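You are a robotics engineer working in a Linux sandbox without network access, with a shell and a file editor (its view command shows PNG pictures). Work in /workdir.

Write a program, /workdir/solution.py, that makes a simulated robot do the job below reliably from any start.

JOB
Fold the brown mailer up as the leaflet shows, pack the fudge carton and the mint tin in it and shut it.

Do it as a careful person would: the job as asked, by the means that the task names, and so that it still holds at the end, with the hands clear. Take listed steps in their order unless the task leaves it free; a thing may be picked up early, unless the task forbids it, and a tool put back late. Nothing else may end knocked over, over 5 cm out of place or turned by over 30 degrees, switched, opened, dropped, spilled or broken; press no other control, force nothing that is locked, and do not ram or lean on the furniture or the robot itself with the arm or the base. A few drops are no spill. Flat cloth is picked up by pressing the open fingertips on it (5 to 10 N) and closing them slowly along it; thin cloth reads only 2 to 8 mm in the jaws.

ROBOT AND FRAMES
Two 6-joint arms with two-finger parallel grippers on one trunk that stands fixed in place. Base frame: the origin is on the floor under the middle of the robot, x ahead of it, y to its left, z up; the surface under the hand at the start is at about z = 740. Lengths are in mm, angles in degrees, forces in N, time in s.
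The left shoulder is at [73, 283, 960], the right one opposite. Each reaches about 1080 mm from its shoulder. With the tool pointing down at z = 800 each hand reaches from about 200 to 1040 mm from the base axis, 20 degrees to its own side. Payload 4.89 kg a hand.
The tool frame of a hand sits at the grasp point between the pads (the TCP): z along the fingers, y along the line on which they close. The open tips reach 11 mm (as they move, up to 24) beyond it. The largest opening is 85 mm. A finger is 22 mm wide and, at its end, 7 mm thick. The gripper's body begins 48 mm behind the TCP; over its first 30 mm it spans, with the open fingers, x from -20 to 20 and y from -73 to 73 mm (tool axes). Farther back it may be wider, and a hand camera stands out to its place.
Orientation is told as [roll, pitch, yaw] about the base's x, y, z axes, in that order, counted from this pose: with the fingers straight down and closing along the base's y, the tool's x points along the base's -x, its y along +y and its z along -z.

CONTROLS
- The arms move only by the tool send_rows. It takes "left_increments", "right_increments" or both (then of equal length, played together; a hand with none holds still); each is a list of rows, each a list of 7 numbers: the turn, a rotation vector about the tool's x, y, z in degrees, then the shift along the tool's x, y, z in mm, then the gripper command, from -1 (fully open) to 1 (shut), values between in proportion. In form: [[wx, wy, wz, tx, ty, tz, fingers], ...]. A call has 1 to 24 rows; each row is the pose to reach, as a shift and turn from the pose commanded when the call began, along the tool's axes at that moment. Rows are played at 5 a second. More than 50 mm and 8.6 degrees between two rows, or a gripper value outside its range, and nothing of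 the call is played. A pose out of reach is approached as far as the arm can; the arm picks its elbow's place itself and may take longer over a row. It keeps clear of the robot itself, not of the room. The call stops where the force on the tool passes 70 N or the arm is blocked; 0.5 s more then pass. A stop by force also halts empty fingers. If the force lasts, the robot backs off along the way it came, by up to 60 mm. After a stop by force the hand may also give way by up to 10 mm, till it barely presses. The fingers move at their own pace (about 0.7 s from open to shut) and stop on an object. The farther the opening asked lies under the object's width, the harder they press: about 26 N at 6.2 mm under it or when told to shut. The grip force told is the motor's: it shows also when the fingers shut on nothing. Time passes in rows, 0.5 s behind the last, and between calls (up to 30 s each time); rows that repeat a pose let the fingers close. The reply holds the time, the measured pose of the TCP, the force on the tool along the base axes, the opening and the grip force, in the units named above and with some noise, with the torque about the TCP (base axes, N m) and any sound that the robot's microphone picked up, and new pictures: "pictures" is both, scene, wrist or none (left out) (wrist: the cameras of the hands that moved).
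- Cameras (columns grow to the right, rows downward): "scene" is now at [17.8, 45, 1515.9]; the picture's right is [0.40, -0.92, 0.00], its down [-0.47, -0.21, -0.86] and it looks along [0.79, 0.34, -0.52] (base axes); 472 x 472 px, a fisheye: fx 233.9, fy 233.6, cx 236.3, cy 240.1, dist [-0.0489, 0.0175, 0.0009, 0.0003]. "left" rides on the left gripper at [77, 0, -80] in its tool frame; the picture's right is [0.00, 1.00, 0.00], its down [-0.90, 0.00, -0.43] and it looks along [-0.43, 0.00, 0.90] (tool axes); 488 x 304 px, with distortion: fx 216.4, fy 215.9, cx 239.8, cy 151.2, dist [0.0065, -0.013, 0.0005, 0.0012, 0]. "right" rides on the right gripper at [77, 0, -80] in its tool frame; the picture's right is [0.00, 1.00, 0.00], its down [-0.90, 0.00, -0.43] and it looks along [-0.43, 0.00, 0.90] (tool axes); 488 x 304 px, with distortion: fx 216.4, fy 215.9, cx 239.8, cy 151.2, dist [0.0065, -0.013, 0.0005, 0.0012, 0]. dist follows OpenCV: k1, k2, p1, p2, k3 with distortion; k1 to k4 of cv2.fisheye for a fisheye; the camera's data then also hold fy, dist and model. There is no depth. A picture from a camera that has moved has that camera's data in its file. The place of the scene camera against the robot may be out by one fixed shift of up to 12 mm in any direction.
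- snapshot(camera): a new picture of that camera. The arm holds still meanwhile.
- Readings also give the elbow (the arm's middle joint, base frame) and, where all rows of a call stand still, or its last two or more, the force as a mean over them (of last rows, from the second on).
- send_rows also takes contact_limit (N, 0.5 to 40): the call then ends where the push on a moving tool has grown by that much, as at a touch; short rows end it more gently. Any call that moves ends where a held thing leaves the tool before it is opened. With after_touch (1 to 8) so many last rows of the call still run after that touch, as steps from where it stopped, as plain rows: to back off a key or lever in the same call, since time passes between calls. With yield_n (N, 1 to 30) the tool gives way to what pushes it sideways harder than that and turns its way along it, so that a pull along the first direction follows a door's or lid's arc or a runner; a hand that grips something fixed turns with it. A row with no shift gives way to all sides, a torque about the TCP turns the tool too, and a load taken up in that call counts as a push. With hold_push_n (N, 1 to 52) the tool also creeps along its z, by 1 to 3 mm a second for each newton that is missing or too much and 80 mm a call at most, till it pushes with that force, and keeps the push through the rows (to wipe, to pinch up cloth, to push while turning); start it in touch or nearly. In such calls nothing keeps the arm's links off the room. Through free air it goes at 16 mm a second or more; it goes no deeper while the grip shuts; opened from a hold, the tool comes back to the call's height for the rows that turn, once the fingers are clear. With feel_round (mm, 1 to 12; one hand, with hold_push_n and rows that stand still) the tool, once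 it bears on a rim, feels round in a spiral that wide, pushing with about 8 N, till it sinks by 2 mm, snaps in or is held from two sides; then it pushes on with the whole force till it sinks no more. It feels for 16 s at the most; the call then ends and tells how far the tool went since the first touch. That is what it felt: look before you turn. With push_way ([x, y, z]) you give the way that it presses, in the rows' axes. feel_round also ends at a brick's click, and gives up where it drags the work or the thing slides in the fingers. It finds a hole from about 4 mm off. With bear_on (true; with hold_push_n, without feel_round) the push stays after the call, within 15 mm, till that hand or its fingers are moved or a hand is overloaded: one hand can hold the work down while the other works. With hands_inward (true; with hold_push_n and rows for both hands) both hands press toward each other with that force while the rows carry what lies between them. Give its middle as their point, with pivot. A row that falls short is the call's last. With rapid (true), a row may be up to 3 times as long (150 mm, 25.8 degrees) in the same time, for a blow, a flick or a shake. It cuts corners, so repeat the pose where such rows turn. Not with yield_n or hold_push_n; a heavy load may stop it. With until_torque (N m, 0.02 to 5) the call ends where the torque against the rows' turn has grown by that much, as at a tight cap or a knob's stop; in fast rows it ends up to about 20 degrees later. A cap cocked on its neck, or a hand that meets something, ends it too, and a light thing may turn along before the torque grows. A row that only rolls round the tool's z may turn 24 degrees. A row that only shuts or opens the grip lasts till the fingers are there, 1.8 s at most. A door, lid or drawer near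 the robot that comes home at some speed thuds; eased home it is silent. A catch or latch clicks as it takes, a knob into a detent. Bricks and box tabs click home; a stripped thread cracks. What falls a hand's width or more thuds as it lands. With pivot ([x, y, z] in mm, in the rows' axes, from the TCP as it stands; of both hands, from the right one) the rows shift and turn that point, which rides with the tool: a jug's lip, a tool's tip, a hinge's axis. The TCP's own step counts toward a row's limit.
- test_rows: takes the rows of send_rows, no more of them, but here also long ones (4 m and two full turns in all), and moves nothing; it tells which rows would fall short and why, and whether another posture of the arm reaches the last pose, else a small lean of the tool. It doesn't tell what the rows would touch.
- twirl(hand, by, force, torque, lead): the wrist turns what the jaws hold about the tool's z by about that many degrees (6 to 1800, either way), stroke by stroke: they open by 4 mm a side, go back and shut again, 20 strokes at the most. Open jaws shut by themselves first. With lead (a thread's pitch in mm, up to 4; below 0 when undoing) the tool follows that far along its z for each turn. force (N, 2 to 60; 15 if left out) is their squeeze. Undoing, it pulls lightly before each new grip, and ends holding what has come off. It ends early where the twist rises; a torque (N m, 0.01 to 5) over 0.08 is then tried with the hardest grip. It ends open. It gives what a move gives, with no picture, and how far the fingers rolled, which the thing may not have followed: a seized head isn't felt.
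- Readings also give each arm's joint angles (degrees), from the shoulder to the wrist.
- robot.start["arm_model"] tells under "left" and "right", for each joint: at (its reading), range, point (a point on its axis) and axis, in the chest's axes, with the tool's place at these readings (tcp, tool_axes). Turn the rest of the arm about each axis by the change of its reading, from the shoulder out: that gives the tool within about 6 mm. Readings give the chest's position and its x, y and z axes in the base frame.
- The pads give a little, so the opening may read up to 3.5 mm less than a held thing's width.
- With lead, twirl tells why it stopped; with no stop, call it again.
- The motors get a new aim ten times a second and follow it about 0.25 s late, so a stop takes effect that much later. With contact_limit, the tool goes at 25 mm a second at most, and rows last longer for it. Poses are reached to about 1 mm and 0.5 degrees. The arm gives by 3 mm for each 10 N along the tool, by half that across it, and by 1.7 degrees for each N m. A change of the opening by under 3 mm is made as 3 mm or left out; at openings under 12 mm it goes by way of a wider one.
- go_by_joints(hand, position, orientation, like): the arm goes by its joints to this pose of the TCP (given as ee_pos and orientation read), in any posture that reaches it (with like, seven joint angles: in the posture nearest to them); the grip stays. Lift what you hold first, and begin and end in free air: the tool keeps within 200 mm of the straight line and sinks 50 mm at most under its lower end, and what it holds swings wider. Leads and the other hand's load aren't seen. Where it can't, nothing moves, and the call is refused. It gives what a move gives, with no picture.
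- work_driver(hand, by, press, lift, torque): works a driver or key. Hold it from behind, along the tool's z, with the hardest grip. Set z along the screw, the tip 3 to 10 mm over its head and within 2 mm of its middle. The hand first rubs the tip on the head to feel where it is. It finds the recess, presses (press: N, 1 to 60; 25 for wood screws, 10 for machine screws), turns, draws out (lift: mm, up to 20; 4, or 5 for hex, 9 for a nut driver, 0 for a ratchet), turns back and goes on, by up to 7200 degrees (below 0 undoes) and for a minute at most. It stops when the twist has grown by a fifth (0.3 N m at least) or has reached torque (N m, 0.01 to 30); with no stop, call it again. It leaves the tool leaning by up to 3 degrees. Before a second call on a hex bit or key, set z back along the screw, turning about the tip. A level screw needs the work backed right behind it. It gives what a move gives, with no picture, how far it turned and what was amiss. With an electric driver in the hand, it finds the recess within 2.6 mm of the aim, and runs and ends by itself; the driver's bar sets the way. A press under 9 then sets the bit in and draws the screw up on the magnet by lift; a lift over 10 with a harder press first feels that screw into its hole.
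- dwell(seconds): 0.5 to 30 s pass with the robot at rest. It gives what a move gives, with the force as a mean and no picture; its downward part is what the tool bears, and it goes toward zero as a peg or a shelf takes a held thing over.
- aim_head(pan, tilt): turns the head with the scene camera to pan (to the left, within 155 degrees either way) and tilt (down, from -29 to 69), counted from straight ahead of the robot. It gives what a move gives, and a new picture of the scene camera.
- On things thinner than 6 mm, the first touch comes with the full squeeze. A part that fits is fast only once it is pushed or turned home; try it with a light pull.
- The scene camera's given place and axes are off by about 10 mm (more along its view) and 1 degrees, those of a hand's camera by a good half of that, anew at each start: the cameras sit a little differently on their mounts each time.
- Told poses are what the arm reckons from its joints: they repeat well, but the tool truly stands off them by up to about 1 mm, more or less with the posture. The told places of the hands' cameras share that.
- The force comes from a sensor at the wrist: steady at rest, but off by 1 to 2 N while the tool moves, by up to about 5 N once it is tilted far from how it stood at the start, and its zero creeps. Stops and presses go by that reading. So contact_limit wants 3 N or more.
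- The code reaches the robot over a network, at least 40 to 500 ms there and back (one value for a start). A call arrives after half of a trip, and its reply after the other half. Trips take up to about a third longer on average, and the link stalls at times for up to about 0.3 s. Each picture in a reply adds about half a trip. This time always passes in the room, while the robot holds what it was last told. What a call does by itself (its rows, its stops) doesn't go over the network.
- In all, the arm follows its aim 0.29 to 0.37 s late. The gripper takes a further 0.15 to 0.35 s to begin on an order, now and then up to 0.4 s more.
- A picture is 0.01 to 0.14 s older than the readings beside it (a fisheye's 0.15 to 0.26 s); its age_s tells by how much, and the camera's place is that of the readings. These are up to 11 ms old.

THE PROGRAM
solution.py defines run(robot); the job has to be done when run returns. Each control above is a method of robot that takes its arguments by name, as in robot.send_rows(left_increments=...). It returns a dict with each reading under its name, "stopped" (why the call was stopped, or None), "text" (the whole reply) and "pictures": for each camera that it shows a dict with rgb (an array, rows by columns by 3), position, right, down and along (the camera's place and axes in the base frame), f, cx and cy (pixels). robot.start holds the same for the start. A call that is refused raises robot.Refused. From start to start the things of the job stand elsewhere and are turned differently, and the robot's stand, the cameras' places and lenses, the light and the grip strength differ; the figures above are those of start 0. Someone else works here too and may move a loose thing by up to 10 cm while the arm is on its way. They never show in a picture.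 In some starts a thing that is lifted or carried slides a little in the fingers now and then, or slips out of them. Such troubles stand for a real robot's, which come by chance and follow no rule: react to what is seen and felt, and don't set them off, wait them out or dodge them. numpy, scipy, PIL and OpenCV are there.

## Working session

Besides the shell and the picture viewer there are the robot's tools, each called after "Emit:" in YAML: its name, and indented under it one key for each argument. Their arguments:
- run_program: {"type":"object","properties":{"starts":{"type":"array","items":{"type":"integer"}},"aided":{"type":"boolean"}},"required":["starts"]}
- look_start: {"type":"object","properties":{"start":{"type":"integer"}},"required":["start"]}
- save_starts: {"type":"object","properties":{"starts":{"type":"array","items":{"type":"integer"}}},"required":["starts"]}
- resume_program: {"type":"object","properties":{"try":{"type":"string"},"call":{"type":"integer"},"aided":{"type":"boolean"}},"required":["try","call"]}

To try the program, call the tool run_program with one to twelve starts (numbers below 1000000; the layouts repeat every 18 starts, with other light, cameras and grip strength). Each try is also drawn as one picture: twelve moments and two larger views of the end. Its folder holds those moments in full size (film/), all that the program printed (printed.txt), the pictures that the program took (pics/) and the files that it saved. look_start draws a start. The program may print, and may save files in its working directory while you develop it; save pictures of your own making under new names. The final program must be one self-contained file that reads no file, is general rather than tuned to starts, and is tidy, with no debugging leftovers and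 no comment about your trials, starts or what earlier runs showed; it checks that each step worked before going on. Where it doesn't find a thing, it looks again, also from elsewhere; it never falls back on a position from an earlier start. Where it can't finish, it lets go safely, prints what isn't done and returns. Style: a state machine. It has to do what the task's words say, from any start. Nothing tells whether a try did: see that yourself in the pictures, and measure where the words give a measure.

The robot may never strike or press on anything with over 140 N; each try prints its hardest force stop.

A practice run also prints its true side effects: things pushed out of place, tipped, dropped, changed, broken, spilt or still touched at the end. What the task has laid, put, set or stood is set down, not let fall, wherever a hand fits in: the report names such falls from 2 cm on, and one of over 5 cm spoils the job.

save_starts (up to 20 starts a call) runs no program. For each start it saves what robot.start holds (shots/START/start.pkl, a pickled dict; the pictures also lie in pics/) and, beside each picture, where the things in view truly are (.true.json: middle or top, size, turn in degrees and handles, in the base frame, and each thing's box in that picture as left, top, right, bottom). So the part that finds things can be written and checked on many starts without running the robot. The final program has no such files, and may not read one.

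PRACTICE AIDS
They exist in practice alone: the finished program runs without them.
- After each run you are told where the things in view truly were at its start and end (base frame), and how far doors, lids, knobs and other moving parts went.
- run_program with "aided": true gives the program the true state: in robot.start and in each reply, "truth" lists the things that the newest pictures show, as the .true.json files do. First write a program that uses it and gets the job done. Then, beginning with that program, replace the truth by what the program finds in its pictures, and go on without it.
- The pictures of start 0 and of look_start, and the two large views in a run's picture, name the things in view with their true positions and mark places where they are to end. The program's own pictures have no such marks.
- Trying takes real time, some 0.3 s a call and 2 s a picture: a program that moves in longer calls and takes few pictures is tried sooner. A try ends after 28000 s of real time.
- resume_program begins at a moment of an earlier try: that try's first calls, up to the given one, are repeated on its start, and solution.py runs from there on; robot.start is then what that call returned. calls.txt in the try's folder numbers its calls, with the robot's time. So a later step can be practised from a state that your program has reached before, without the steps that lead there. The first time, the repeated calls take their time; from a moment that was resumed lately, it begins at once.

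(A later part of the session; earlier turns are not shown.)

```bash
cd /workdir/dev; cat lib1.py model.py ops.py ops2.py
```

```text
import numpy as np, cv2, json, pickle, time
from scipy.spatial.transform import Rotation as Rot
np.set_printoptions(precision=1,suppress=True,linewidth=200)
R0=np.diag([-1.,1,-1]); HANDS=('left','right')
def rpy2R(o): return Rot.from_euler('xyz',o,degrees=True).as_matrix()@R0
def R2rpy(R): return Rot.from_matrix(R@R0.T).as_euler('xyz',degrees=True)
def unit(v): v=np.array(v,float); return v/np.linalg.norm(v)
def rot(ax,a): return Rot.from_rotvec(unit(ax)*a,degrees=True).as_matrix()
X,Y,Z=np.eye(3); FAKE=lambda b:type(b.r).__name__=='Fake'
def V(*a): return np.array(a,float)
def sin(a): return np.sin(np.radians(a))
def cos(a): return np.cos(np.radians(a))
def ori(cam,lean=0,to=0):
    """camera side at azimuth cam; wrist leaning by lean toward azimuth to (box frame)"""
    return rot([-sin(to),cos(to),0],lean)@rot(Z,cam-180)@R0
def tipz(g):
    gap=85*(1-g)/2
    return np.sqrt(57.15**2-(gap/2-4.9)**2)-43.0+9.8
def swing_twist(R):
    w=-R[:,2]; a=np.cross(Z,w); n=np.linalg.norm(a); sw=a/max(n,1e-9)*np.degrees(np.arctan2(n,w[2]))
    x=Rot.from_rotvec(-sw,degrees=True).apply(R[:,0]); return sw,np.degrees(np.arctan2(-x[1],-x[0]))
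def wrap(a): return (a+180)%360-180
class Bot:
    def __init__(s,robot):
        s.r=robot; s.last=robot.start; s.n=0
        s.cmd={h:s.meas(h) for h in HANDS}
        s.g={h:float(np.clip(1-2*s.last[h+'_finger_gap']/85,-1,1)) for h in HANDS}
        for h in HANDS:
            if s.g[h]>0.9: s.g[h]=1
        s.ang={}; s.frame(0,0,0); s.f0={h:np.zeros(3) for h in HANDS}
    def meas(s,h): return np.array(s.last[h+'_ee_pos'],float),rpy2R(s.last[h+'_orientation'])
    def frame(s,x,y,yaw,z=740,m=1): s.o=V(x,y,z); s.yaw=yaw; s.mirror(m)
    def mirror(s,m): s.m=m; s.B=rot(Z,s.yaw)@np.diag([m,1.,1]); s.M=np.diag([1.,m,1])
    def shift(s,dx,dy): s.o=s.o+s.B@V(dx,dy,0)
    def tip(s,h,cmd=False):
        p,R=s.cmd[h] if cmd else s.meas(h)
        return s.B.T@(p+R[:,2]*tipz(s.g[h])-s.o)
    def R(s,h): return s.B.T@s.cmd[h][1]@s.M
    def F(s,h): return s.B.T@(np.array(s.last[h+'_contact_force'])-s.f0[h])
    def sync(s,h): s.cmd[h]=s.meas(h)
    def zero(s,h): s.f0[h]=np.array(s.last[h+'_contact_force'])
    def go(s,left=None,right=None,v=40,w=8,pic=None,log=None,**kw):
        """waypoints (tip, R, g) in the box frame"""
        W={h:x for h,x in(('left',left),('right',right)) if x is not None}
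        for h in W:
            if isinstance(W[h],tuple): W[h]=[W[h]]
        m=max(len(x) for x in W.values())
        cur={h:(s.tip(h,True),s.R(h),s.g[h]) for h in W}; D={h:[] for h in W}
        for i in range(m):
            nx={}; n=1
            for h in W:
                wp=list(W[h][min(i,len(W[h])-1)])+[None,None]
                p=cur[h][0] if wp[0] is None else np.array(wp[0],float); R=cur[h][1] if wp[1] is None else wp[1]; g=cur[h][2] if wp[2] is None else wp[2]
                rv=Rot.from_matrix(cur[h][1].T@R).as_rotvec(degrees=True)
                (s0,t0),(s1,t1)=swing_twist(s.B@cur[h][1]@s.M),swing_twist(s.B@R@s.M)
                c=-25 if h=='left' else 25
                t0=c+wrap(t0-c); t1=c+wrap(t1-c); ang=np.linalg.norm(rv)
                if abs(t1-t0)>45:
                    rv=(s0,t0,s1,t1); ang=np.hypot(np.linalg.norm(s1-s0),abs(t1-t0)+0.3*np.linalg.norm(s1-s0))*1.1
                nx[h]=(p,R,g,rv)
                n=max(n,int(np.ceil(max(np.linalg.norm(p-cur[h][0])/v,ang/w)-1e-6)))
            for h in W:
                p,R,g,rv=nx[h]
                for k in range(1,n+1):
                    t=k/n
                    if isinstance(rv,tuple): Q=Rot.from_rotvec(rv[0]+(rv[2]-rv[0])*t,degrees=True).as_matrix()@rot(Z,rv[1]+(rv[3]-rv[1])*t)@R0
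                    else: Q=s.B@cur[h][1]@Rot.from_rotvec(rv*t,degrees=True).as_matrix()@s.M
                    gg=cur[h][2]+(g-cur[h][2])*t
                    D[h].append((s.o+s.B@(cur[h][0]+(p-cur[h][0])*t)-Q[:,2]*tipz(gg),Q,gg))
                cur[h]=(p,R,g)
        N=len(next(iter(D.values())))
        i=0
        while i<N:
            a=dict(kw)
            for h in D:
                pa,Rb=s.cmd[h]
                a[h+'_increments']=[[float(x) for x in list(Rot.from_matrix(Rb.T@Q).as_rotvec(degrees=True))+list(Rb.T@(q-pa))+[g]] for q,Q,g in D[h][i:i+24]]
            if pic and i+24>=N: a['pictures']=pic
            s.last=s.r.send_rows(**a); s.n+=1; st=s.last['stopped']
            for h in D:
                q,Q,g=D[h][i:i+24][-1]; s.cmd[h]=(q,Q); s.g[h]=g
            if st or 'contact_limit' in kw and FAKE(s) or 'hold_push_n' in kw or 'yield_n' in kw:
                for h in (HANDS if st else D): s.cmd[h]=s.meas(h)
            if st and 'left the tool' in st:
                print('   (',st,')'); i+=int(st.split('row ')[1].split()[0]); continue
            if st: break
            i+=24
        extra=[l for l in s.last['text'].split('\n') if not l.startswith(('time','left_','right_','chest','head','stopped')) and 'joints allow' not in l]
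        if (log or s.last['stopped'] and 'contact_limit' not in kw or extra and not s.last['stopped']) and not FAKE(s): s.log(log or '',list(D),extra)
        return s.last
    def do(s,h,P,**k): return s.go(**{h:P},**k)
    def log(s,tag,hs=HANDS,extra=''):
        print(f"[{s.n}] {tag}",*[f"{h[0].upper()} tip{s.tip(h)} cmd{s.tip(h,True)} F{s.F(h)} gap {s.last[h+'_finger_gap']}" for h in hs],(s.last['stopped'] or '')[:70],[e[:90] for e in extra if not e.startswith('stopped')] or '')
    def truth(s,tag='',cam='scene',T=None):
        if FAKE(s): print('  step',tag,s.n); return {}
        if T is None:
            r=s.r.snapshot(camera=cam); s.n+=1; T=r.get('truth',[])+s.last.get('truth',[])*bool(s.last.get('pictures'))
        if isinstance(T,dict): T=T.get('things',T)
        D={t['name'].replace('brown mailer ',''):t for t in T}; s.T=D
        ab=lambda n:''.join(x[0] for x in n.split()).upper()
        m=D.get('brown mailer')
        print('  TRUTH',tag,(s.B.T@(V(*m['centre'])-s.o),round(float(m['yaw']-s.yaw+180)%360-180,1),m['tilt']) if m else None,' '.join(f"{ab(n)}={t['now']:.0f}" for n,t in sorted(D.items()) if 'now' in t and abs(t['now'])>3.5))
        return D
    def true_frame(s,T):
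        if isinstance(T,dict): T=T.get('things',T)
        D={t['name']:t for t in T}; m=D['brown mailer']; yaw=m['yaw']
        if 'brown mailer tuck flap' in D and abs(D['brown mailer tuck flap']['centre'][2]-741)<3:
            d=V(*D['brown mailer tuck flap']['centre'])-m['centre']; yaw=np.degrees(np.arctan2(d[1],d[0]))-90
        s.frame(m['centre'][0],m['centre'][1],yaw); print('frame',m['centre'],yaw)
def mirrored(P): return [(-x,y) for x,y in P]
def panels():
    """name: (parent, point on the crease, direction away from it, outline of the flat blank)"""
    M={'floor':(None,(0,0),(0,1),[(-88.2,-54),(88.2,-54),(88.2,54),(-88.2,54)]),
       'FW':('floor',(0,-54),(0,-1),[(-84.9,-54),(84.9,-54),(84.9,-112),(-84.9,-112)]),
       'BW':('floor',(0,54),(0,1),[(-84.9,54),(84.9,54),(84.9,113),(-84.9,113)]),
       'L':('BW',(0,113),(0,1),[(-77,113),(77,113),(77,217.6),(-77,217.6)]),
       'TF':('L',(0,217.6),(0,1),[(-73,217.6),(73,217.6),(73,255),(58,270.5),(-58,270.5),(-73,255)])}
    for n,s in(('R',1),('L',-1)):
        f=lambda P:[(s*x,y) for x,y in P]
        M[n+'FE']=('FW',(s*84.9,0),(s,0),f([(84.9,-56.5),(134,-56.5),(134,-97),(109,-112),(84.9,-112)]))
        M[n+'BE']=('BW',(s*84.9,0),(s,0),f([(84.9,56.5),(134,56.5),(134,97),(109,112),(84.9,112)]))
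        M[n+'OW']=('floor',(s*88.2,0),(s,0),f([(88.2,-55.5),(147.3,-55.5),(147.3,55.5),(88.2,55.5)]))
        M[n+'WT']=(n+'OW',(s*147.3,0),(s,0),f([(147.3,-52),(154,-52),(154,52),(147.3,52)]))
        M[n+'IW']=(n+'WT',(s*154,0),(s,0),f([(154,-51),(212,-49),(212,49),(154,51)]))
        M[n+'LW']=('L',(s*77,0),(s,0),f([(77,116),(105,133),(128,159),(128,197),(113,212),(77,212)]))
    return M
PANELS=panels()
def placed(ang):
    """name: (R, t) that take flat points (z = 0 in the middle of the card) to the box frame"""
    T={}
    for n,(par,h,u,_) in PANELS.items():
        if par is None: T[n]=(np.eye(3),V(0,0,1.4)); continue
        if par not in T or ang.get(n,0) is None: continue
        Q=rot(np.cross(V(*u,0),Z),ang.get(n,0)); h=V(*h,0); R,t=T[par]
        T[n]=(R@Q,R@(h-Q@h)+t)
    return T
def low(R):
    """how far the lowest corner of the shut fingertips lies under the tip's middle"""
    return 6.5*abs(R[2,0])+4.5*(np.hypot(R[2,0],R[2,2])-abs(R[2,2]))+6.6*abs(R[2,1])
def hold(b,h,x,y,R,force=32,via=90):
    z=2.8+low(R)
    b.do(h,[([x,y,via],R,1),([x,y,z+8],)])
    b.zero(h)
    b.do(h,[([x,y,z],),([x,y,z-force/2.3],)],v=5,log='hold')
def unhold(b,h,z=90):
    p=b.tip(h,True); b.do(h,[([p[0],p[1],15],),([p[0],p[1],z],)],v=25)
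def edge_lift(b,h,at,out,L,to,cam,push=9,via=60):
    """at: point of the free edge; out: azimuth pointing away from the hinge"""
    u=V(cos(out),sin(out),0); at=V(*at,0); R=ori(cam)
    b.do(h,[(at+u*13+Z*via,R,1),(at+u*13+Z*4,)]); b.zero(h)
    b.do(h,[(at+u*13-Z*.5,),(None,),(at+u*(6.7-push)-Z*.5,),(None,)],v=4,log='push')
    e=b.tip(h)-u*6.7; e[2]=0; d=4.5
    if FAKE(b): e=at
    H=e-u*L
    b.do(h,[(H+(u*cos(a)+Z*sin(a))*(L-d)+u*6.7,) for a in np.linspace(0,to,int(to/4)+1)[1:]]+[(None,)],v=6,log='lifted')
    p=b.tip(h,True)
    b.do(h,[(p+u*10+Z*4,),(p+u*(L*(1-cos(to))+25),)],v=12)
    return (e-at)@u
def nose(R,n):
    """offset from the tip's middle to the corner that bears on a face with outward normal n"""
    a=-(R.T@n); r=np.hypot(a[0],a[2])
    return R@V(6.5*np.tanh(a[0]*8)+4.5*a[0]/r,6.6*np.tanh(a[1]*8),-4.5+4.5*a[2]/r)
def on_panel(H,u,a,r,R):
    """tip pose that bears on the outer face of a panel (hinge point H, flat direction u) at angle a, r from the hinge"""
    d=u*cos(a)+Z*sin(a); n=u*sin(a)-Z*cos(a)
    return (H+d*r+n*1.4-nose(R,n),R)
def G(gap): return 1-2*gap/85
def D(u,a): return u*cos(a)+Z*sin(a)
def pinch_pose(H,out,a,r,cam=0,dz=0):
    return (H+D(V(cos(out),sin(out),0),a)*r+Z*dz,ori(cam,90-a,out))
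def front_wall(b,F,K,C,over=145):
    b.do(F,([30,-160,120],ori(0),1))
    hold(b,K,30,30,ori(0,15,90))
    s=edge_lift(b,F,(30,-112),-90,58,50,0); b.shift(0,-s); b.truth('lift')
    H=V(30,-54,1.4); p,R=pinch_pose(H,-90,45,28)
    b.do(F,[(p+V(0,-55,30),R,G(32)),(p+V(0,-50,0),)])
    b.do(F,[(p,),(None,)],v=8,log='scoop'); b.truth('scoop')
    b.do(F,[(None,None,1),(None,),(None,)],log='pinch'); b.truth('pinch')
    unhold(b,K); b.do(K,([30,520,200],ori(0)))
    for A in((60,90),(105,120),(132,over),(120,100,80)):
        b.do(F,[pinch_pose(H,-90,a,28,dz=-1.5) for a in A]+[(None,)],w=6,log='turn %d'%A[-1]); b.truth()
    b.frame(*C,m=b.m); b.do(F,[pinch_pose(H,-90,80,28),(None,)],v=25)
    b.do(F,[(None,None,G(30)),(None,),(None,),pinch_pose(H,-90,80,110)]); b.truth('rest'); b.ang['FW']=82
def lid_pose(x,bw,lid,r,cam=0):
    return pinch_pose(V(x,54,1.4)+D(Y,bw)*59,90,bw+lid,r,cam)
def flap_pose(x,bw,lid,tf,r,cam=0):
    return pinch_pose(V(x,54,1.4)+D(Y,bw)*59+D(Y,bw+lid)*104.6,90,bw+lid+tf,r,cam)
def back_wall(b,K,F,A,over=135,first=True):
    if first:
        b.do(K,([30,320,120],ori(0),1))
        hold(b,F,30,5,ori(-90,30,-90))
        s=edge_lift(b,K,(30,270.5),90,53,50,0); b.shift(0,s); b.truth('flap')
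    p,R=flap_pose(30,0,0,40,30)
    b.do(K,[(p+V(0,50,30),R,G(30)),(p+V(0,45,0),)])
    b.do(K,[(p,),(None,)],v=8,log='scoop')
    b.do(K,[(None,None,1),(None,),(None,)]); b.truth('pinched')
    b.do(K,[flap_pose(30,*a,30) for a in((8,6,24),(16,12,8),(24,18,-12))]+[(None,)],v=12,log='raised'); b.truth()
    b.do(K,[flap_pose(30,22,13,0,30),(None,None,G(13)),(None,),(None,)]); b.truth('fork')
    b.do(K,[lid_pose(15,22,13,105),(None,)],v=6,log='deep'); b.truth()
    b.do(K,[lid_pose(0,22,13,87),(None,)],v=6,log='deep'); b.truth()
    b.do(K,[(None,None,1),(None,),(None,)],log='pinch'); b.truth()
    b.do(K,[lid_pose(0,a,l,88) for a,l in((32,6),(45,0),(60,0))]+[(None,)],w=5,v=20,log='60'); b.truth()
    b.do(K,[lid_pose(0,a,0,88) for a in(75,90,103)]+[(None,)],w=5,v=20,log='103'); b.truth()
    b.do(K,[lid_pose(0,a,0,88) for a in(90,78)]+[(None,)],w=5,v=20,log='78'); b.truth()
    unhold(b,F); b.do(F,([0,-400,200],ori(0)))
    b.frame(*A,-90+90*(1-b.m),m=b.m)
    b.do(K,[lid_pose(0,78,0,88),(None,)],w=5,v=20,log='in A'); b.truth()
    hold(b,F,-140,0,ori(-90,35,180),40)
    for A in((90,),(105,120),(over,),(120,105,90,80)):
        b.do(K,[lid_pose(0,a,0,88) for a in A]+[(None,)],w=5,v=20,log='turn %d'%A[-1]); b.truth()
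    b.do(K,[(None,None,G(30)),(None,),(None,),lid_pose(0,80,0,175)]); b.truth('rest'); b.ang['BW']=75
    unhold(b,F)
def retrue(b):
    if FAKE(b): return
    m=b.truth('frame')['brown mailer']; b.frame(m['centre'][0],m['centre'][1],m['yaw'],m=b.m)
def ear_pose(sy,wall,e,R,r=35,up=18):
    u=V(0,sy,0); w=wall+0.33*(8.4+0.42*e)*cos(e)*up/r*(e>0)
    d=D(u,w); n=D(u,w+90); along=X*cos(e)+n*sin(e); out=X*sin(e)-n*cos(e)
    return (V(84.9,54*sy,1.4)+d*up+along*r+out*1.4-nose(R,out),R)
def ear(b,h,sy,wall,over=155):
    R=ori(-90,45,0); p,_=ear_pose(sy,wall,-12,R,38)
    b.do(h,[(p+V(45,0,60),R,1),(p+V(30,0,5),),(p,)],v=25)
    b.do(h,[ear_pose(sy,wall,e,R,r) for e,r in((0,38),(20,38),(40,38),(60,38),(80,36),(100,32),(120,32),(135,34),(over,36))]+[(None,)],v=10,log='ear'); b.truth()
    b.do(h,[ear_pose(sy,wall,e,R,r) for e,r in((135,34),(120,32),(100,32),(80,36),(60,38))]+[([150,sy*10,70],)],v=15); b.truth('rest')
def chain(a,t,r):
    """point on the outer face of the inner wall and that face's normal"""
    n=D(X,a+t-90)
    return V(88.2,0,1.4)+D(X,a)*59.1+D(X,a+t/2)*6.7+D(X,a+t)*r+n*1.4,n
def inner_tip(p,lean,gap,side):
    """pose that puts an edge of the inner finger's end at p (side 1: its back, 0: its pad)"""
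    R=ori(-90,lean,0)
    return (p+D(X,-lean)*(gap/2+6.6*side),R,G(gap))
def side_wall(b,h):
    R=ori(-90)
    b.do(h,[([225,0,60],R,1),([225,0,4],)]); b.zero(h)
    b.do(h,[([223,0,-1.5],),(None,),(None,)],v=4,log='down')
    b.do(h,[([212+6.7-9,0,-1.5],),(None,)],v=4,log='push')
    b.do(h,[(V(151,0,0)+D(X,a)*(61-4.5)+X*6.7,) for a in np.linspace(0,50,13)[1:]]+[(None,)],v=6,log='lifted'); b.truth()
    for P in(((8,55,55,0,0,1),(20,60,52,0,0,1)),((32,62,50,5,0,1),(45,65,48,10,0,1)),((58,68,48,15,0,1),(70,70,48,20,0,1)),((80,74,48,20,0,1),(90,78,48,20,0,1))):
        b.do(h,[inner_tip(chain(a,t,r)[0],l,g,s) for a,t,r,l,g,s in P]+[(None,)],v=6,log=str(P[-1])); b.truth()
    b.do(h,[inner_tip(chain(90,78,48)[0],20,g,1) for g in(9,18,27,36,45,54,54,54,54)],v=6,log='open'); b.truth()
    for t,l in((95,17),(115,12),(135,8),(155,4),(170,0),(180,0)):
        p=chain(90,t,45)[0]; g=(90.5-p[0])/cos(l)
        b.do(h,[inner_tip(p,l,g,0),(None,),(None,)],v=6,log=str(t)); b.truth()
    b.do(h,[(None,None,G(5)),(None,),(None,),(None,)],log='squeeze'); b.truth()
    b.do(h,[(None,None,G(25)),(None,),(None,),(None,),(b.tip(h,True)+Z*80,)],log='off'); b.truth()
def outer_tip(x,z,lean,gap):
    """pose that puts the end of the outer finger's pad at x, z"""
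    return (V(x,0,z)-D(X,-lean)*gap/2,ori(-90,lean,0),G(gap))
def roll(b,h):
    b.do(h,[outer_tip(190,100,55,85),outer_tip(150,32,55,85)])
    b.do(h,[outer_tip(88.2+50*cos(a)+1.4*sin(a),1.4+50*sin(a),55,85) for a in(40,52,64,76,84,90)]+[(None,)],v=8,log='upright',pic='wrist'); b.truth()
    b.do(h,[outer_tip(89.6,51,55,g) for g in(75,65,58,58,58)],log='narrow'); b.truth()
    for P in(((51,45,58),(51,35,57)),((51,25,55),(48,15,52)),((40,10,50),(33,6,46)),((27,3,39),(22,0,30)),((18,0,20),)):
        b.do(h,[outer_tip(89.6,*p) for p in P]+[(None,),(None,)],v=5,w=4,log=str(P[-1]),pic='wrist'); b.truth()
    b.do(h,[outer_tip(89.6,17,0,13),(None,),(None,),(None,)],log='13',pic='wrist'); b.truth()
    b.do(h,[outer_tip(89.6,17,0,9.5)[:2]+(G(3),),(None,),(None,),(None,)],log='squeeze',pic='wrist'); b.truth()
    b.do(h,[(None,None,G(25)),(None,),(None,),(None,),(b.tip(h,True)+Z*80,)],log='off',pic='wrist'); b.truth()
```

```bash
cd /workdir/dev; cat ops3.py ops4.py ops5.py
```

```text
def dwell(b,t):
    b.r.dwell(seconds=t); b.n+=1
def fw_pose(a,x=30,r=28,cam=0,dz=0):
    return pinch_pose(V(x,-54,1.4),-90,a,r,cam,dz)
def opened(pose,gap):
    p,R=pose[:2]; return (p-R[:,2]*(tipz(1)-tipz(G(gap))),R,G(gap))
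def crank_pose(be,f,x=30):
    return pinch_pose(V(x,54,1.4)+D(-Y,be)*108,-90,be+f,28)
def walls(b,F,K):
    hold(b,K,-10,90,ori(0,48,90),20)
    for P in(((20,45),(45,40)),((70,28),(90,18)),((112,2),)):
        b.do(F,[crank_pose(*a) for a in P]+[(None,)],v=14,w=5,log=str(P[-1])); b.truth()
    dwell(b,6)
    b.do(F,[crank_pose(*a) for a in((90,15),(70,25),(58,30))],v=14,w=5)
    p=b.tip(K,True); b.do(K,[(p+Z*16,),(p+V(0,170,150),),(p+V(0,330,150),)]); b.truth('free')
    b.do(F,[crank_pose(*a) for a in((40,38),(20,55),(0,78))]+[(None,)],v=14,w=5,log='down'); b.truth()
    H=V(20,54,1.4); P=lambda a,l:on_panel(H,Y,a,45,ori(90,l,90))
    b.do(K,[([20,300,60],ori(90,55,90)),([20,150,38],)])
    b.do(K,[P(55,53),(None,)],v=12,log='under'); b.truth()
    for A in(((70,55),(90,50)),((105,44),(120,37)),((135,32),(150,28))):
        b.do(K,[P(*a) for a in A]+[(None,)],v=8,w=5,log=str(A[-1]),pic='both' if A[-1][0]>140 else None); b.truth()
    dwell(b,10); b.truth(); b.log('dwelt')
    b.do(K,[P(*a) for a in((135,32),(120,37),(105,44),(90,50),(75,55))]+[([20,200,45],)],v=10,w=5); b.truth('rest')
def fix_pose(a=88,x=-36,lean=18,r=28):
    """pinch on the front wall, leaning away from the side that is worked on"""
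    p,R=pinch_pose(V(x,-54,1.4),-90,a,r,180)
    return (p,rot(D(-Y,a+90),0)@rot(X,90-a)@ori(180,lean,180))
def ear_pose(sy,wall,e,R,r=35,up=18,give=1):
    u=V(0,sy,0); w=wall+give*0.33*(8.4+0.42*e)*cos(e)*up/r*(e>0)
    d=D(u,w); n=D(u,w+90); along=X*cos(e)+n*sin(e); out=X*sin(e)-n*cos(e)
    return (V(84.9,54*sy,1.4)+d*up+along*r+out*1.4-nose(R,out),R)
def ear(b,h,sy,wall,over=157,give=1):
    R=ori(-90,45,-18*(sy>0)); p,_=ear_pose(sy,wall,-22,R,38)
    b.do(h,[(p+V(45,0,60),R,1),(p+V(30,0,5),),(p,)],v=25)
    b.do(h,[ear_pose(sy,wall,e,R,r,give=give) for e,r in((0,38),(20,38),(40,38),(60,38),(80,36),(100,32),(120,32),(135,34),(over,36))]+[(None,)],v=10,log='ear'); dwell(b,5); b.truth()
    b.do(h,[ear_pose(sy,wall,e,R,r,give=give) for e,r in((135,34),(120,32),(100,32),(80,36),(60,38))]+[([150,sy*10,70],)],v=15); b.truth('rest')
def back_ear_pinch(w,s=27,v=32):
    return (V(85.5,54,1.4)+D(Y,w)*v+D(Y,w+90)*s,rot(X,w-70)@ori(-90))
def restore(b,h,w):
    p,R=back_ear_pinch(w)
    b.do(h,[(p-R[:,2]*80,R,G(36)),(p,),(None,None,1),(None,),(None,)],v=15,log='ear pinched'); b.truth()
    b.do(h,[back_ear_pinch(a) for a in((w+92)/2,92)]+[(None,)],v=5,w=3,log='92'); b.truth()
    b.do(h,[(None,None,G(30)),(None,),(None,),(b.tip(h,True)+Z*70,)]); b.truth('restored')
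def rolled(pose,a):
    Q=rot(Y,-a); H=V(-88.2,0,0)
    return (H+Q@(pose[0]-H),Q@pose[1])
def on_inner(ow,t,lean,r=42,y=8):
    R=ori(180,lean,0); p,n=chain(ow,t,r)
    return (p+Y*y-nose(R,n)*V(1,0,1),R)
def side_up(b,F,K):
    R=ori(180,45,0)
    b.go(**{F:rolled(fix_pose(),5),K:([270,8,80],R,1)}); b.do(K,[([235,8,12],),([206,8,8],),(None,)],v=12,log='under'); b.truth()
    b.go(**{F:[fix_pose(),(None,)],K:[([200,8,24],),(None,)]},v=5,w=2,log='lifted'); b.truth()
    for P in(((14,32,45),(22,45,45)),((35,56,45),(50,64,42)),((66,70,25),(82,72,12)),((91,90,5),(84,112,5))):
        b.do(K,[on_inner(*a) for a in P]+[(None,)],v=8,w=5,log=str(P[-1])); b.truth()
    dwell(b,4)
    b.do(K,[on_inner(*a) for a in((82,62,12),(66,54,25),(52,46,35))]+[([200,8,110],)],v=12,w=5); b.truth('rest')

def hand_over(b,new,old,a=87):
    """in the frame in which the new holder is at -x"""
    p,R=fix_pose(a)
    b.do(new,[(p-R[:,2]*110,R,G(40)),(None,)]); b.sync(new)
    b.do(new,[opened((p,R),40),(p,R,1),(None,),(None,)],v=20,log='taken')
    p,R=b.tip(old,True),b.R(old)
    b.do(old,[opened((p,R),40),(None,),(None,),opened((p-R[:,2]*110,R),40)],v=25); b.truth('handed over')
def roll(b,h):
    b.do(h,[outer_tip(200,110,57,85),outer_tip(170,56,57,85),(None,)]); b.sync(h); b.zero(h)
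    b.do(h,[outer_tip(88.2+53*cos(a)+1.4*sin(a),1.4+53*sin(a)-1.4*cos(a),57,85) for a in(36,52,64,76,84,90)]+[(None,)],v=8,log='upright',pic='wrist'); b.truth()
    for P in(((55,57,68),(55,57,52),(55,40,50)),((55,25,50),(53,10,49)),((45,3,46),(34,0,39)),((26,0,28),(22,0,18),(22,0,18),(22,0,10))):
        b.do(h,[outer_tip(89.6,*p) for p in P]+[(None,),(None,)],v=5,w=4,log=str(P[-1]),pic='wrist'); b.truth()
def seat(b,h):
    b.do(h,[([84.8,15,26],ori(-90,20,-90)),([84.8,34,25],ori(-90,40,-90)),(None,)],v=4,w=4,log='tilted'); b.zero(h)
    for z in(10,1):
        b.do(h,[([84.8,34,z],),(None,),(None,)],v=2,log='z%d'%z,pic='wrist'); b.truth()
    for g in(4,14,4,14,4,20):
        if 'click' in b.last['text']: break
        b.do(h,[(None,None,G(g)),(None,),(None,),(None,)],log='gap %d'%g,pic='wrist'); b.truth()
    b.do(h,[(None,None,G(25)),(None,),(None,),(None,),(b.tip(h,True)+V(0,-40,90),)],log='off',pic='wrist'); b.truth()
LID=V(0,54.6,60.4)
def tool(w,y):
    """w: from the tip to the wrist; y: the line of closing"""
    z=-unit(w); y=unit(y-z*(z@y)); return np.column_stack([np.cross(y,z),y,z])
def wing_axes(phi,a):
    n=D(Y,phi+90); return X*cos(a)+n*sin(a),D(Y,phi),X*sin(a)-n*cos(a)
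def wing_pinch(phi,a,gam=35):
    es,el,out=wing_axes(phi,a)
    return (LID+X*77+es*22+el*60,tool(es*cos(gam)+el*sin(gam),-out))
def wing_push(phi,a,s=28,l=78):
    es,el,out=wing_axes(phi,a); R=ori(0,28,0)
    return (LID+X*77+es*s+el*l+out*1.4-nose(R,X),R)
MX=np.diag([-1.,1,1]); MY=np.diag([1.,-1,1])
def flip(P): return [tuple([None if p[0] is None else MX@V(*p[0])]+([None if p[1] is None else MX@p[1]@MY] if len(p)>1 else [])+list(p[2:])) for p in P]
def both(b,P,**k): return b.go(right=P,left=flip(P),**k)
def flap_pinch(phi,f,x=30,r=24):
    return (LID+X*x+D(Y,phi)*104.6+D(Y,phi+f)*r,tool(D(Y,phi+f),D(Y,phi+f+90)))
def flap_push(phi,f,r=34):
    n=D(Y,phi+f-90); R=ori(-90,25,-90)
    return (LID+D(Y,phi)*104.6+D(Y,phi+f)*r+n*1.4-nose(R,D(Y,160)),R)
def prebend(b,phi):
    L,K='left','right'
    p,R=flap_pinch(phi,0)
    b.do(K,[(p-R[:,2]*90+V(0,-40,30),ori(0),G(60)),(p-R[:,2]*60,R),(None,)]); b.sync(K)
    b.do(K,[opened((p,R),60),(p,R,1),(None,),(None,)],v=20,log='flap'); b.truth()
    b.do(K,[flap_pinch(*a) for a in((phi-4,30),(phi-8,60),(phi-12,85),(phi-14,108))]+[(None,)],log='flap bent'); b.truth()
    b.do(K,[flap_pinch(*a) for a in((phi-8,85),(phi,60))]+[opened(flap_pinch(phi,60),40),(None,),(None,),opened(flap_pinch(phi,60,r=110),40)]); b.truth('rest')
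def side(b,h,P,**k): return b.do(h,P if h=='right' else flip(P),**k)
def plough_pose(phi,a,c,r=31,l=54,gam=42):
    """the front finger bears on the wing at angle a; the rear one stands c behind the lid"""
    el,n=D(Y,phi),D(Y,phi+90)
    x=77+r*cos(a)+1.4*sin(a)+4.5; h=r*sin(a)-1.4*cos(a)-6.6*np.clip((100-a)/20,0,1); gap=max(h+1.4+c,4)
    return (LID+X*x+el*l+n*(h-gap/2),tool(X*cos(gam)+el*sin(gam),n),G(gap))
def wings(b,phi,over=160):
    p,R=wing_pinch(phi,0)
    both(b,[(p-R[:,2]*70+V(30,-60,60),R,G(60)),(p-R[:,2]*70,R),(None,)]); b.sync('left'); b.sync('right')
    both(b,[opened((p,R),60),(p,R,1),(None,),(None,)],v=20,log='wings'); b.truth()
    both(b,[wing_pinch(phi,a) for a in(20,40,60,80,94)]+[(None,)],log='wings bent'); dwell(b,2)
    p,R=wing_pinch(phi,53); both(b,[wing_pinch(phi,75),(p,R),(None,)]); b.truth('rest')
    for h in('right','left'):
        q,Q,g=plough_pose(phi,45,12)
        side(b,h,[opened((p,R),30),(None,),(None,),opened((p-R[:,2]*60,R),30),(q-Q[:,2]*50,Q,g),(None,)]); b.sync(h); b.truth('free')
        for P in(((45,12),(60,12),(75,11),(90,10)),((105,8),(120,4),(135,0)),((150,0),(over,0))):
            side(b,h,[plough_pose(phi,*a) for a in P]+[(None,),(None,)],v=6,log='plough %d'%P[-1][0]); b.truth()
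    both(b,[plough_pose(f,over,0) for f in np.linspace(phi,146,8)[1:]]+[(None,)],w=6,log='lid bent'); dwell(b,3); b.truth(); phi=116
    both(b,[plough_pose(f,over,0) for f in(136,126,phi)]+[(None,)],w=6,log='back'); b.truth(); R=plough_pose(phi,90,0)[1]
    P=[plough_pose(phi,*a) for a in((145,1),(130,4),(115,8),(100,12),(80,16))]
    for h in('right','left'):
        side(b,h,P+[(P[-1][0]-R[:,2]*80,)],v=6,pic='both'); b.truth('rest')
def straddle(p,axis,gap,side):
    """p: the end of the front (side 1) or rear (side -1) finger's pad"""
    R=rot(X,axis-90)@ori(0,16,0)
    return (p+side*D(Y,axis-90)*gap/2+D(Y,axis)*2,R,G(gap))
def flap_push(phi,f,r=35,gap=43):
    axis=max(110,phi-36); n=phi+f-90
    return straddle(LID+D(Y,phi)*104.6+D(Y,phi+f)*r+D(Y,n)*(1.4+6.6*max(0,sin(axis-n))),axis,gap,1)
def lid_push(phi,axis,gap,q=32):
    return straddle(LID+D(Y,phi)*(104.6-q)+D(Y,phi-90)*1.4,axis,gap,-1)
def tuck(b,phi,f):
    L,K='left','right'; R=rot(Y,-7)@ori(90,14,90)
    b.do(L,[([-180,70,150],ori(135),-1),([0,100,110],R,-1),([0,85,48],),(None,)],v=30); b.sync(L)
    b.do(L,[([0,66.5,48],R),(None,)],v=8)
    p,R,g=flap_push(phi,f)
    b.do(K,[([150,-80,200],ori(-45,25,-45),g),(p+V(0,-10,40),R),(None,)]); b.sync(K); b.zero(K); b.zero(L)
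    for P in(((phi,f),(128,f+2)),((136,68),(140,84)),((143,98),(146,111)),((152,112),(158,111))):
        b.do(K,[flap_push(*a) for a in P]+[(None,)],v=5,log=str(P[-1]),pic='wrist'); b.truth()
    for P in(((159,122,56),(162,115,66)),((170,105,70),(178,100,70)),((183,100,70),)):
        b.do(K,[lid_push(*a) for a in P]+[(None,)],v=5,log=str(P[-1]),pic='wrist'); b.truth()
    dwell(b,8); b.do(K,[(b.tip(K,True)+Z*20,),([150,-60,170],)],v=20,pic='both'); b.truth('end')
    b.do(L,[([0,85,48],),([0,100,110],),([-200,60,150],ori(150))]); dwell(b,20); b.truth('end')
def wall_pose(y=-5,lean=22): return (V(-85,y,40),ori(-90,lean,-90))
def take_wall(b,h,y=-5,lean=22):
    p,R=wall_pose(y,lean)
    b.do(h,[(p-R[:,2]*110+V(-20,0,20),R,G(40)),(p-R[:,2]*70,),(None,)]); b.sync(h)
    b.do(h,[opened((p,R),40),(p,R,1),(None,),(None,)],v=20,log='wall')
def let_go(b,h,d=90):
    p,R=b.tip(h,True),b.R(h); b.do(h,[opened((p,R),40),(None,),(None,),opened((p-R[:,2]*d,R),40)],v=25)
def wing(b,h,phi,over=160):
    p,R=wing_pinch(phi,0)
    b.do(h,[(p-R[:,2]*70+V(30,-60,60),R,G(60)),(p-R[:,2]*70,R),(None,)]); b.sync(h)
    b.do(h,[opened((p,R),60),(p,R,1),(None,),(None,)],v=20,log='wing'); b.truth()
    b.do(h,[wing_pinch(phi,a) for a in(20,40,60,80,95,108)]+[(None,)]*4,log='wing bent'); b.truth()
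    p,R=wing_pinch(phi,60); q,Q,g=plough_pose(phi,50,12)
    b.do(h,[wing_pinch(phi,84),(p,R),opened((p,R),30),(None,),(None,),opened((p-R[:,2]*60,R),30),(q-Q[:,2]*50,Q,g),(None,)]); b.sync(h); b.truth('free')
    for P in(((50,12),(62,12),(75,11),(90,10)),((105,8),(120,4),(135,0)),((150,0),(over,0))):
        b.do(h,[plough_pose(phi,*a) for a in P]+[(None,),(None,)],v=8,log='plough %d'%P[-1][0]); b.truth()
    dwell(b,4)
    P=[plough_pose(phi,*a) for a in((145,1,33),(130,3,38),(115,6,48),(100,10,60))]
    b.do(h,P+[(P[-1][0]-R[:,2]*80,),(V(220,-30,200),ori(-60,20,0))],v=12,pic='wrist'); b.truth('rest')
def flap(b,K,F,phi):
    p,R=flap_pinch(phi,0)
    b.do(K,[(p-R[:,2]*60+V(50,-20,10),ori(0),G(60)),(p-R[:,2]*60,R),(None,)]); b.sync(K)
    b.do(K,[opened((p,R),60),(p,R,1),(None,),(None,)],v=20,log='flap'); b.truth()
    b.do(K,[flap_pinch(*a) for a in((phi-4,30),(phi-8,60),(phi-12,85),(phi-14,108))]+[(None,)],log='flap bent'); b.truth()
    b.do(K,[flap_pinch(*a) for a in((phi-8,85),(phi,60),(85,54),(102,50))]+[(None,)],log='102'); b.truth()
    let_go(b,F,60); b.do(F,([-220,-20,170],ori(-135))); b.truth()
    b.do(K,[flap_pinch(*a) for a in((115,45),(130,38),(144,32))]+[(None,)],v=15,log='144'); dwell(b,3); b.truth()
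    b.do(K,[flap_pinch(*a) for a in((130,42),(116,52))]+[opened(flap_pinch(116,52),40),(None,),(None,),opened(flap_pinch(116,52,r=100),40),([120,-90,230],ori(-90,20,-90))],v=25); b.truth('rest')
```

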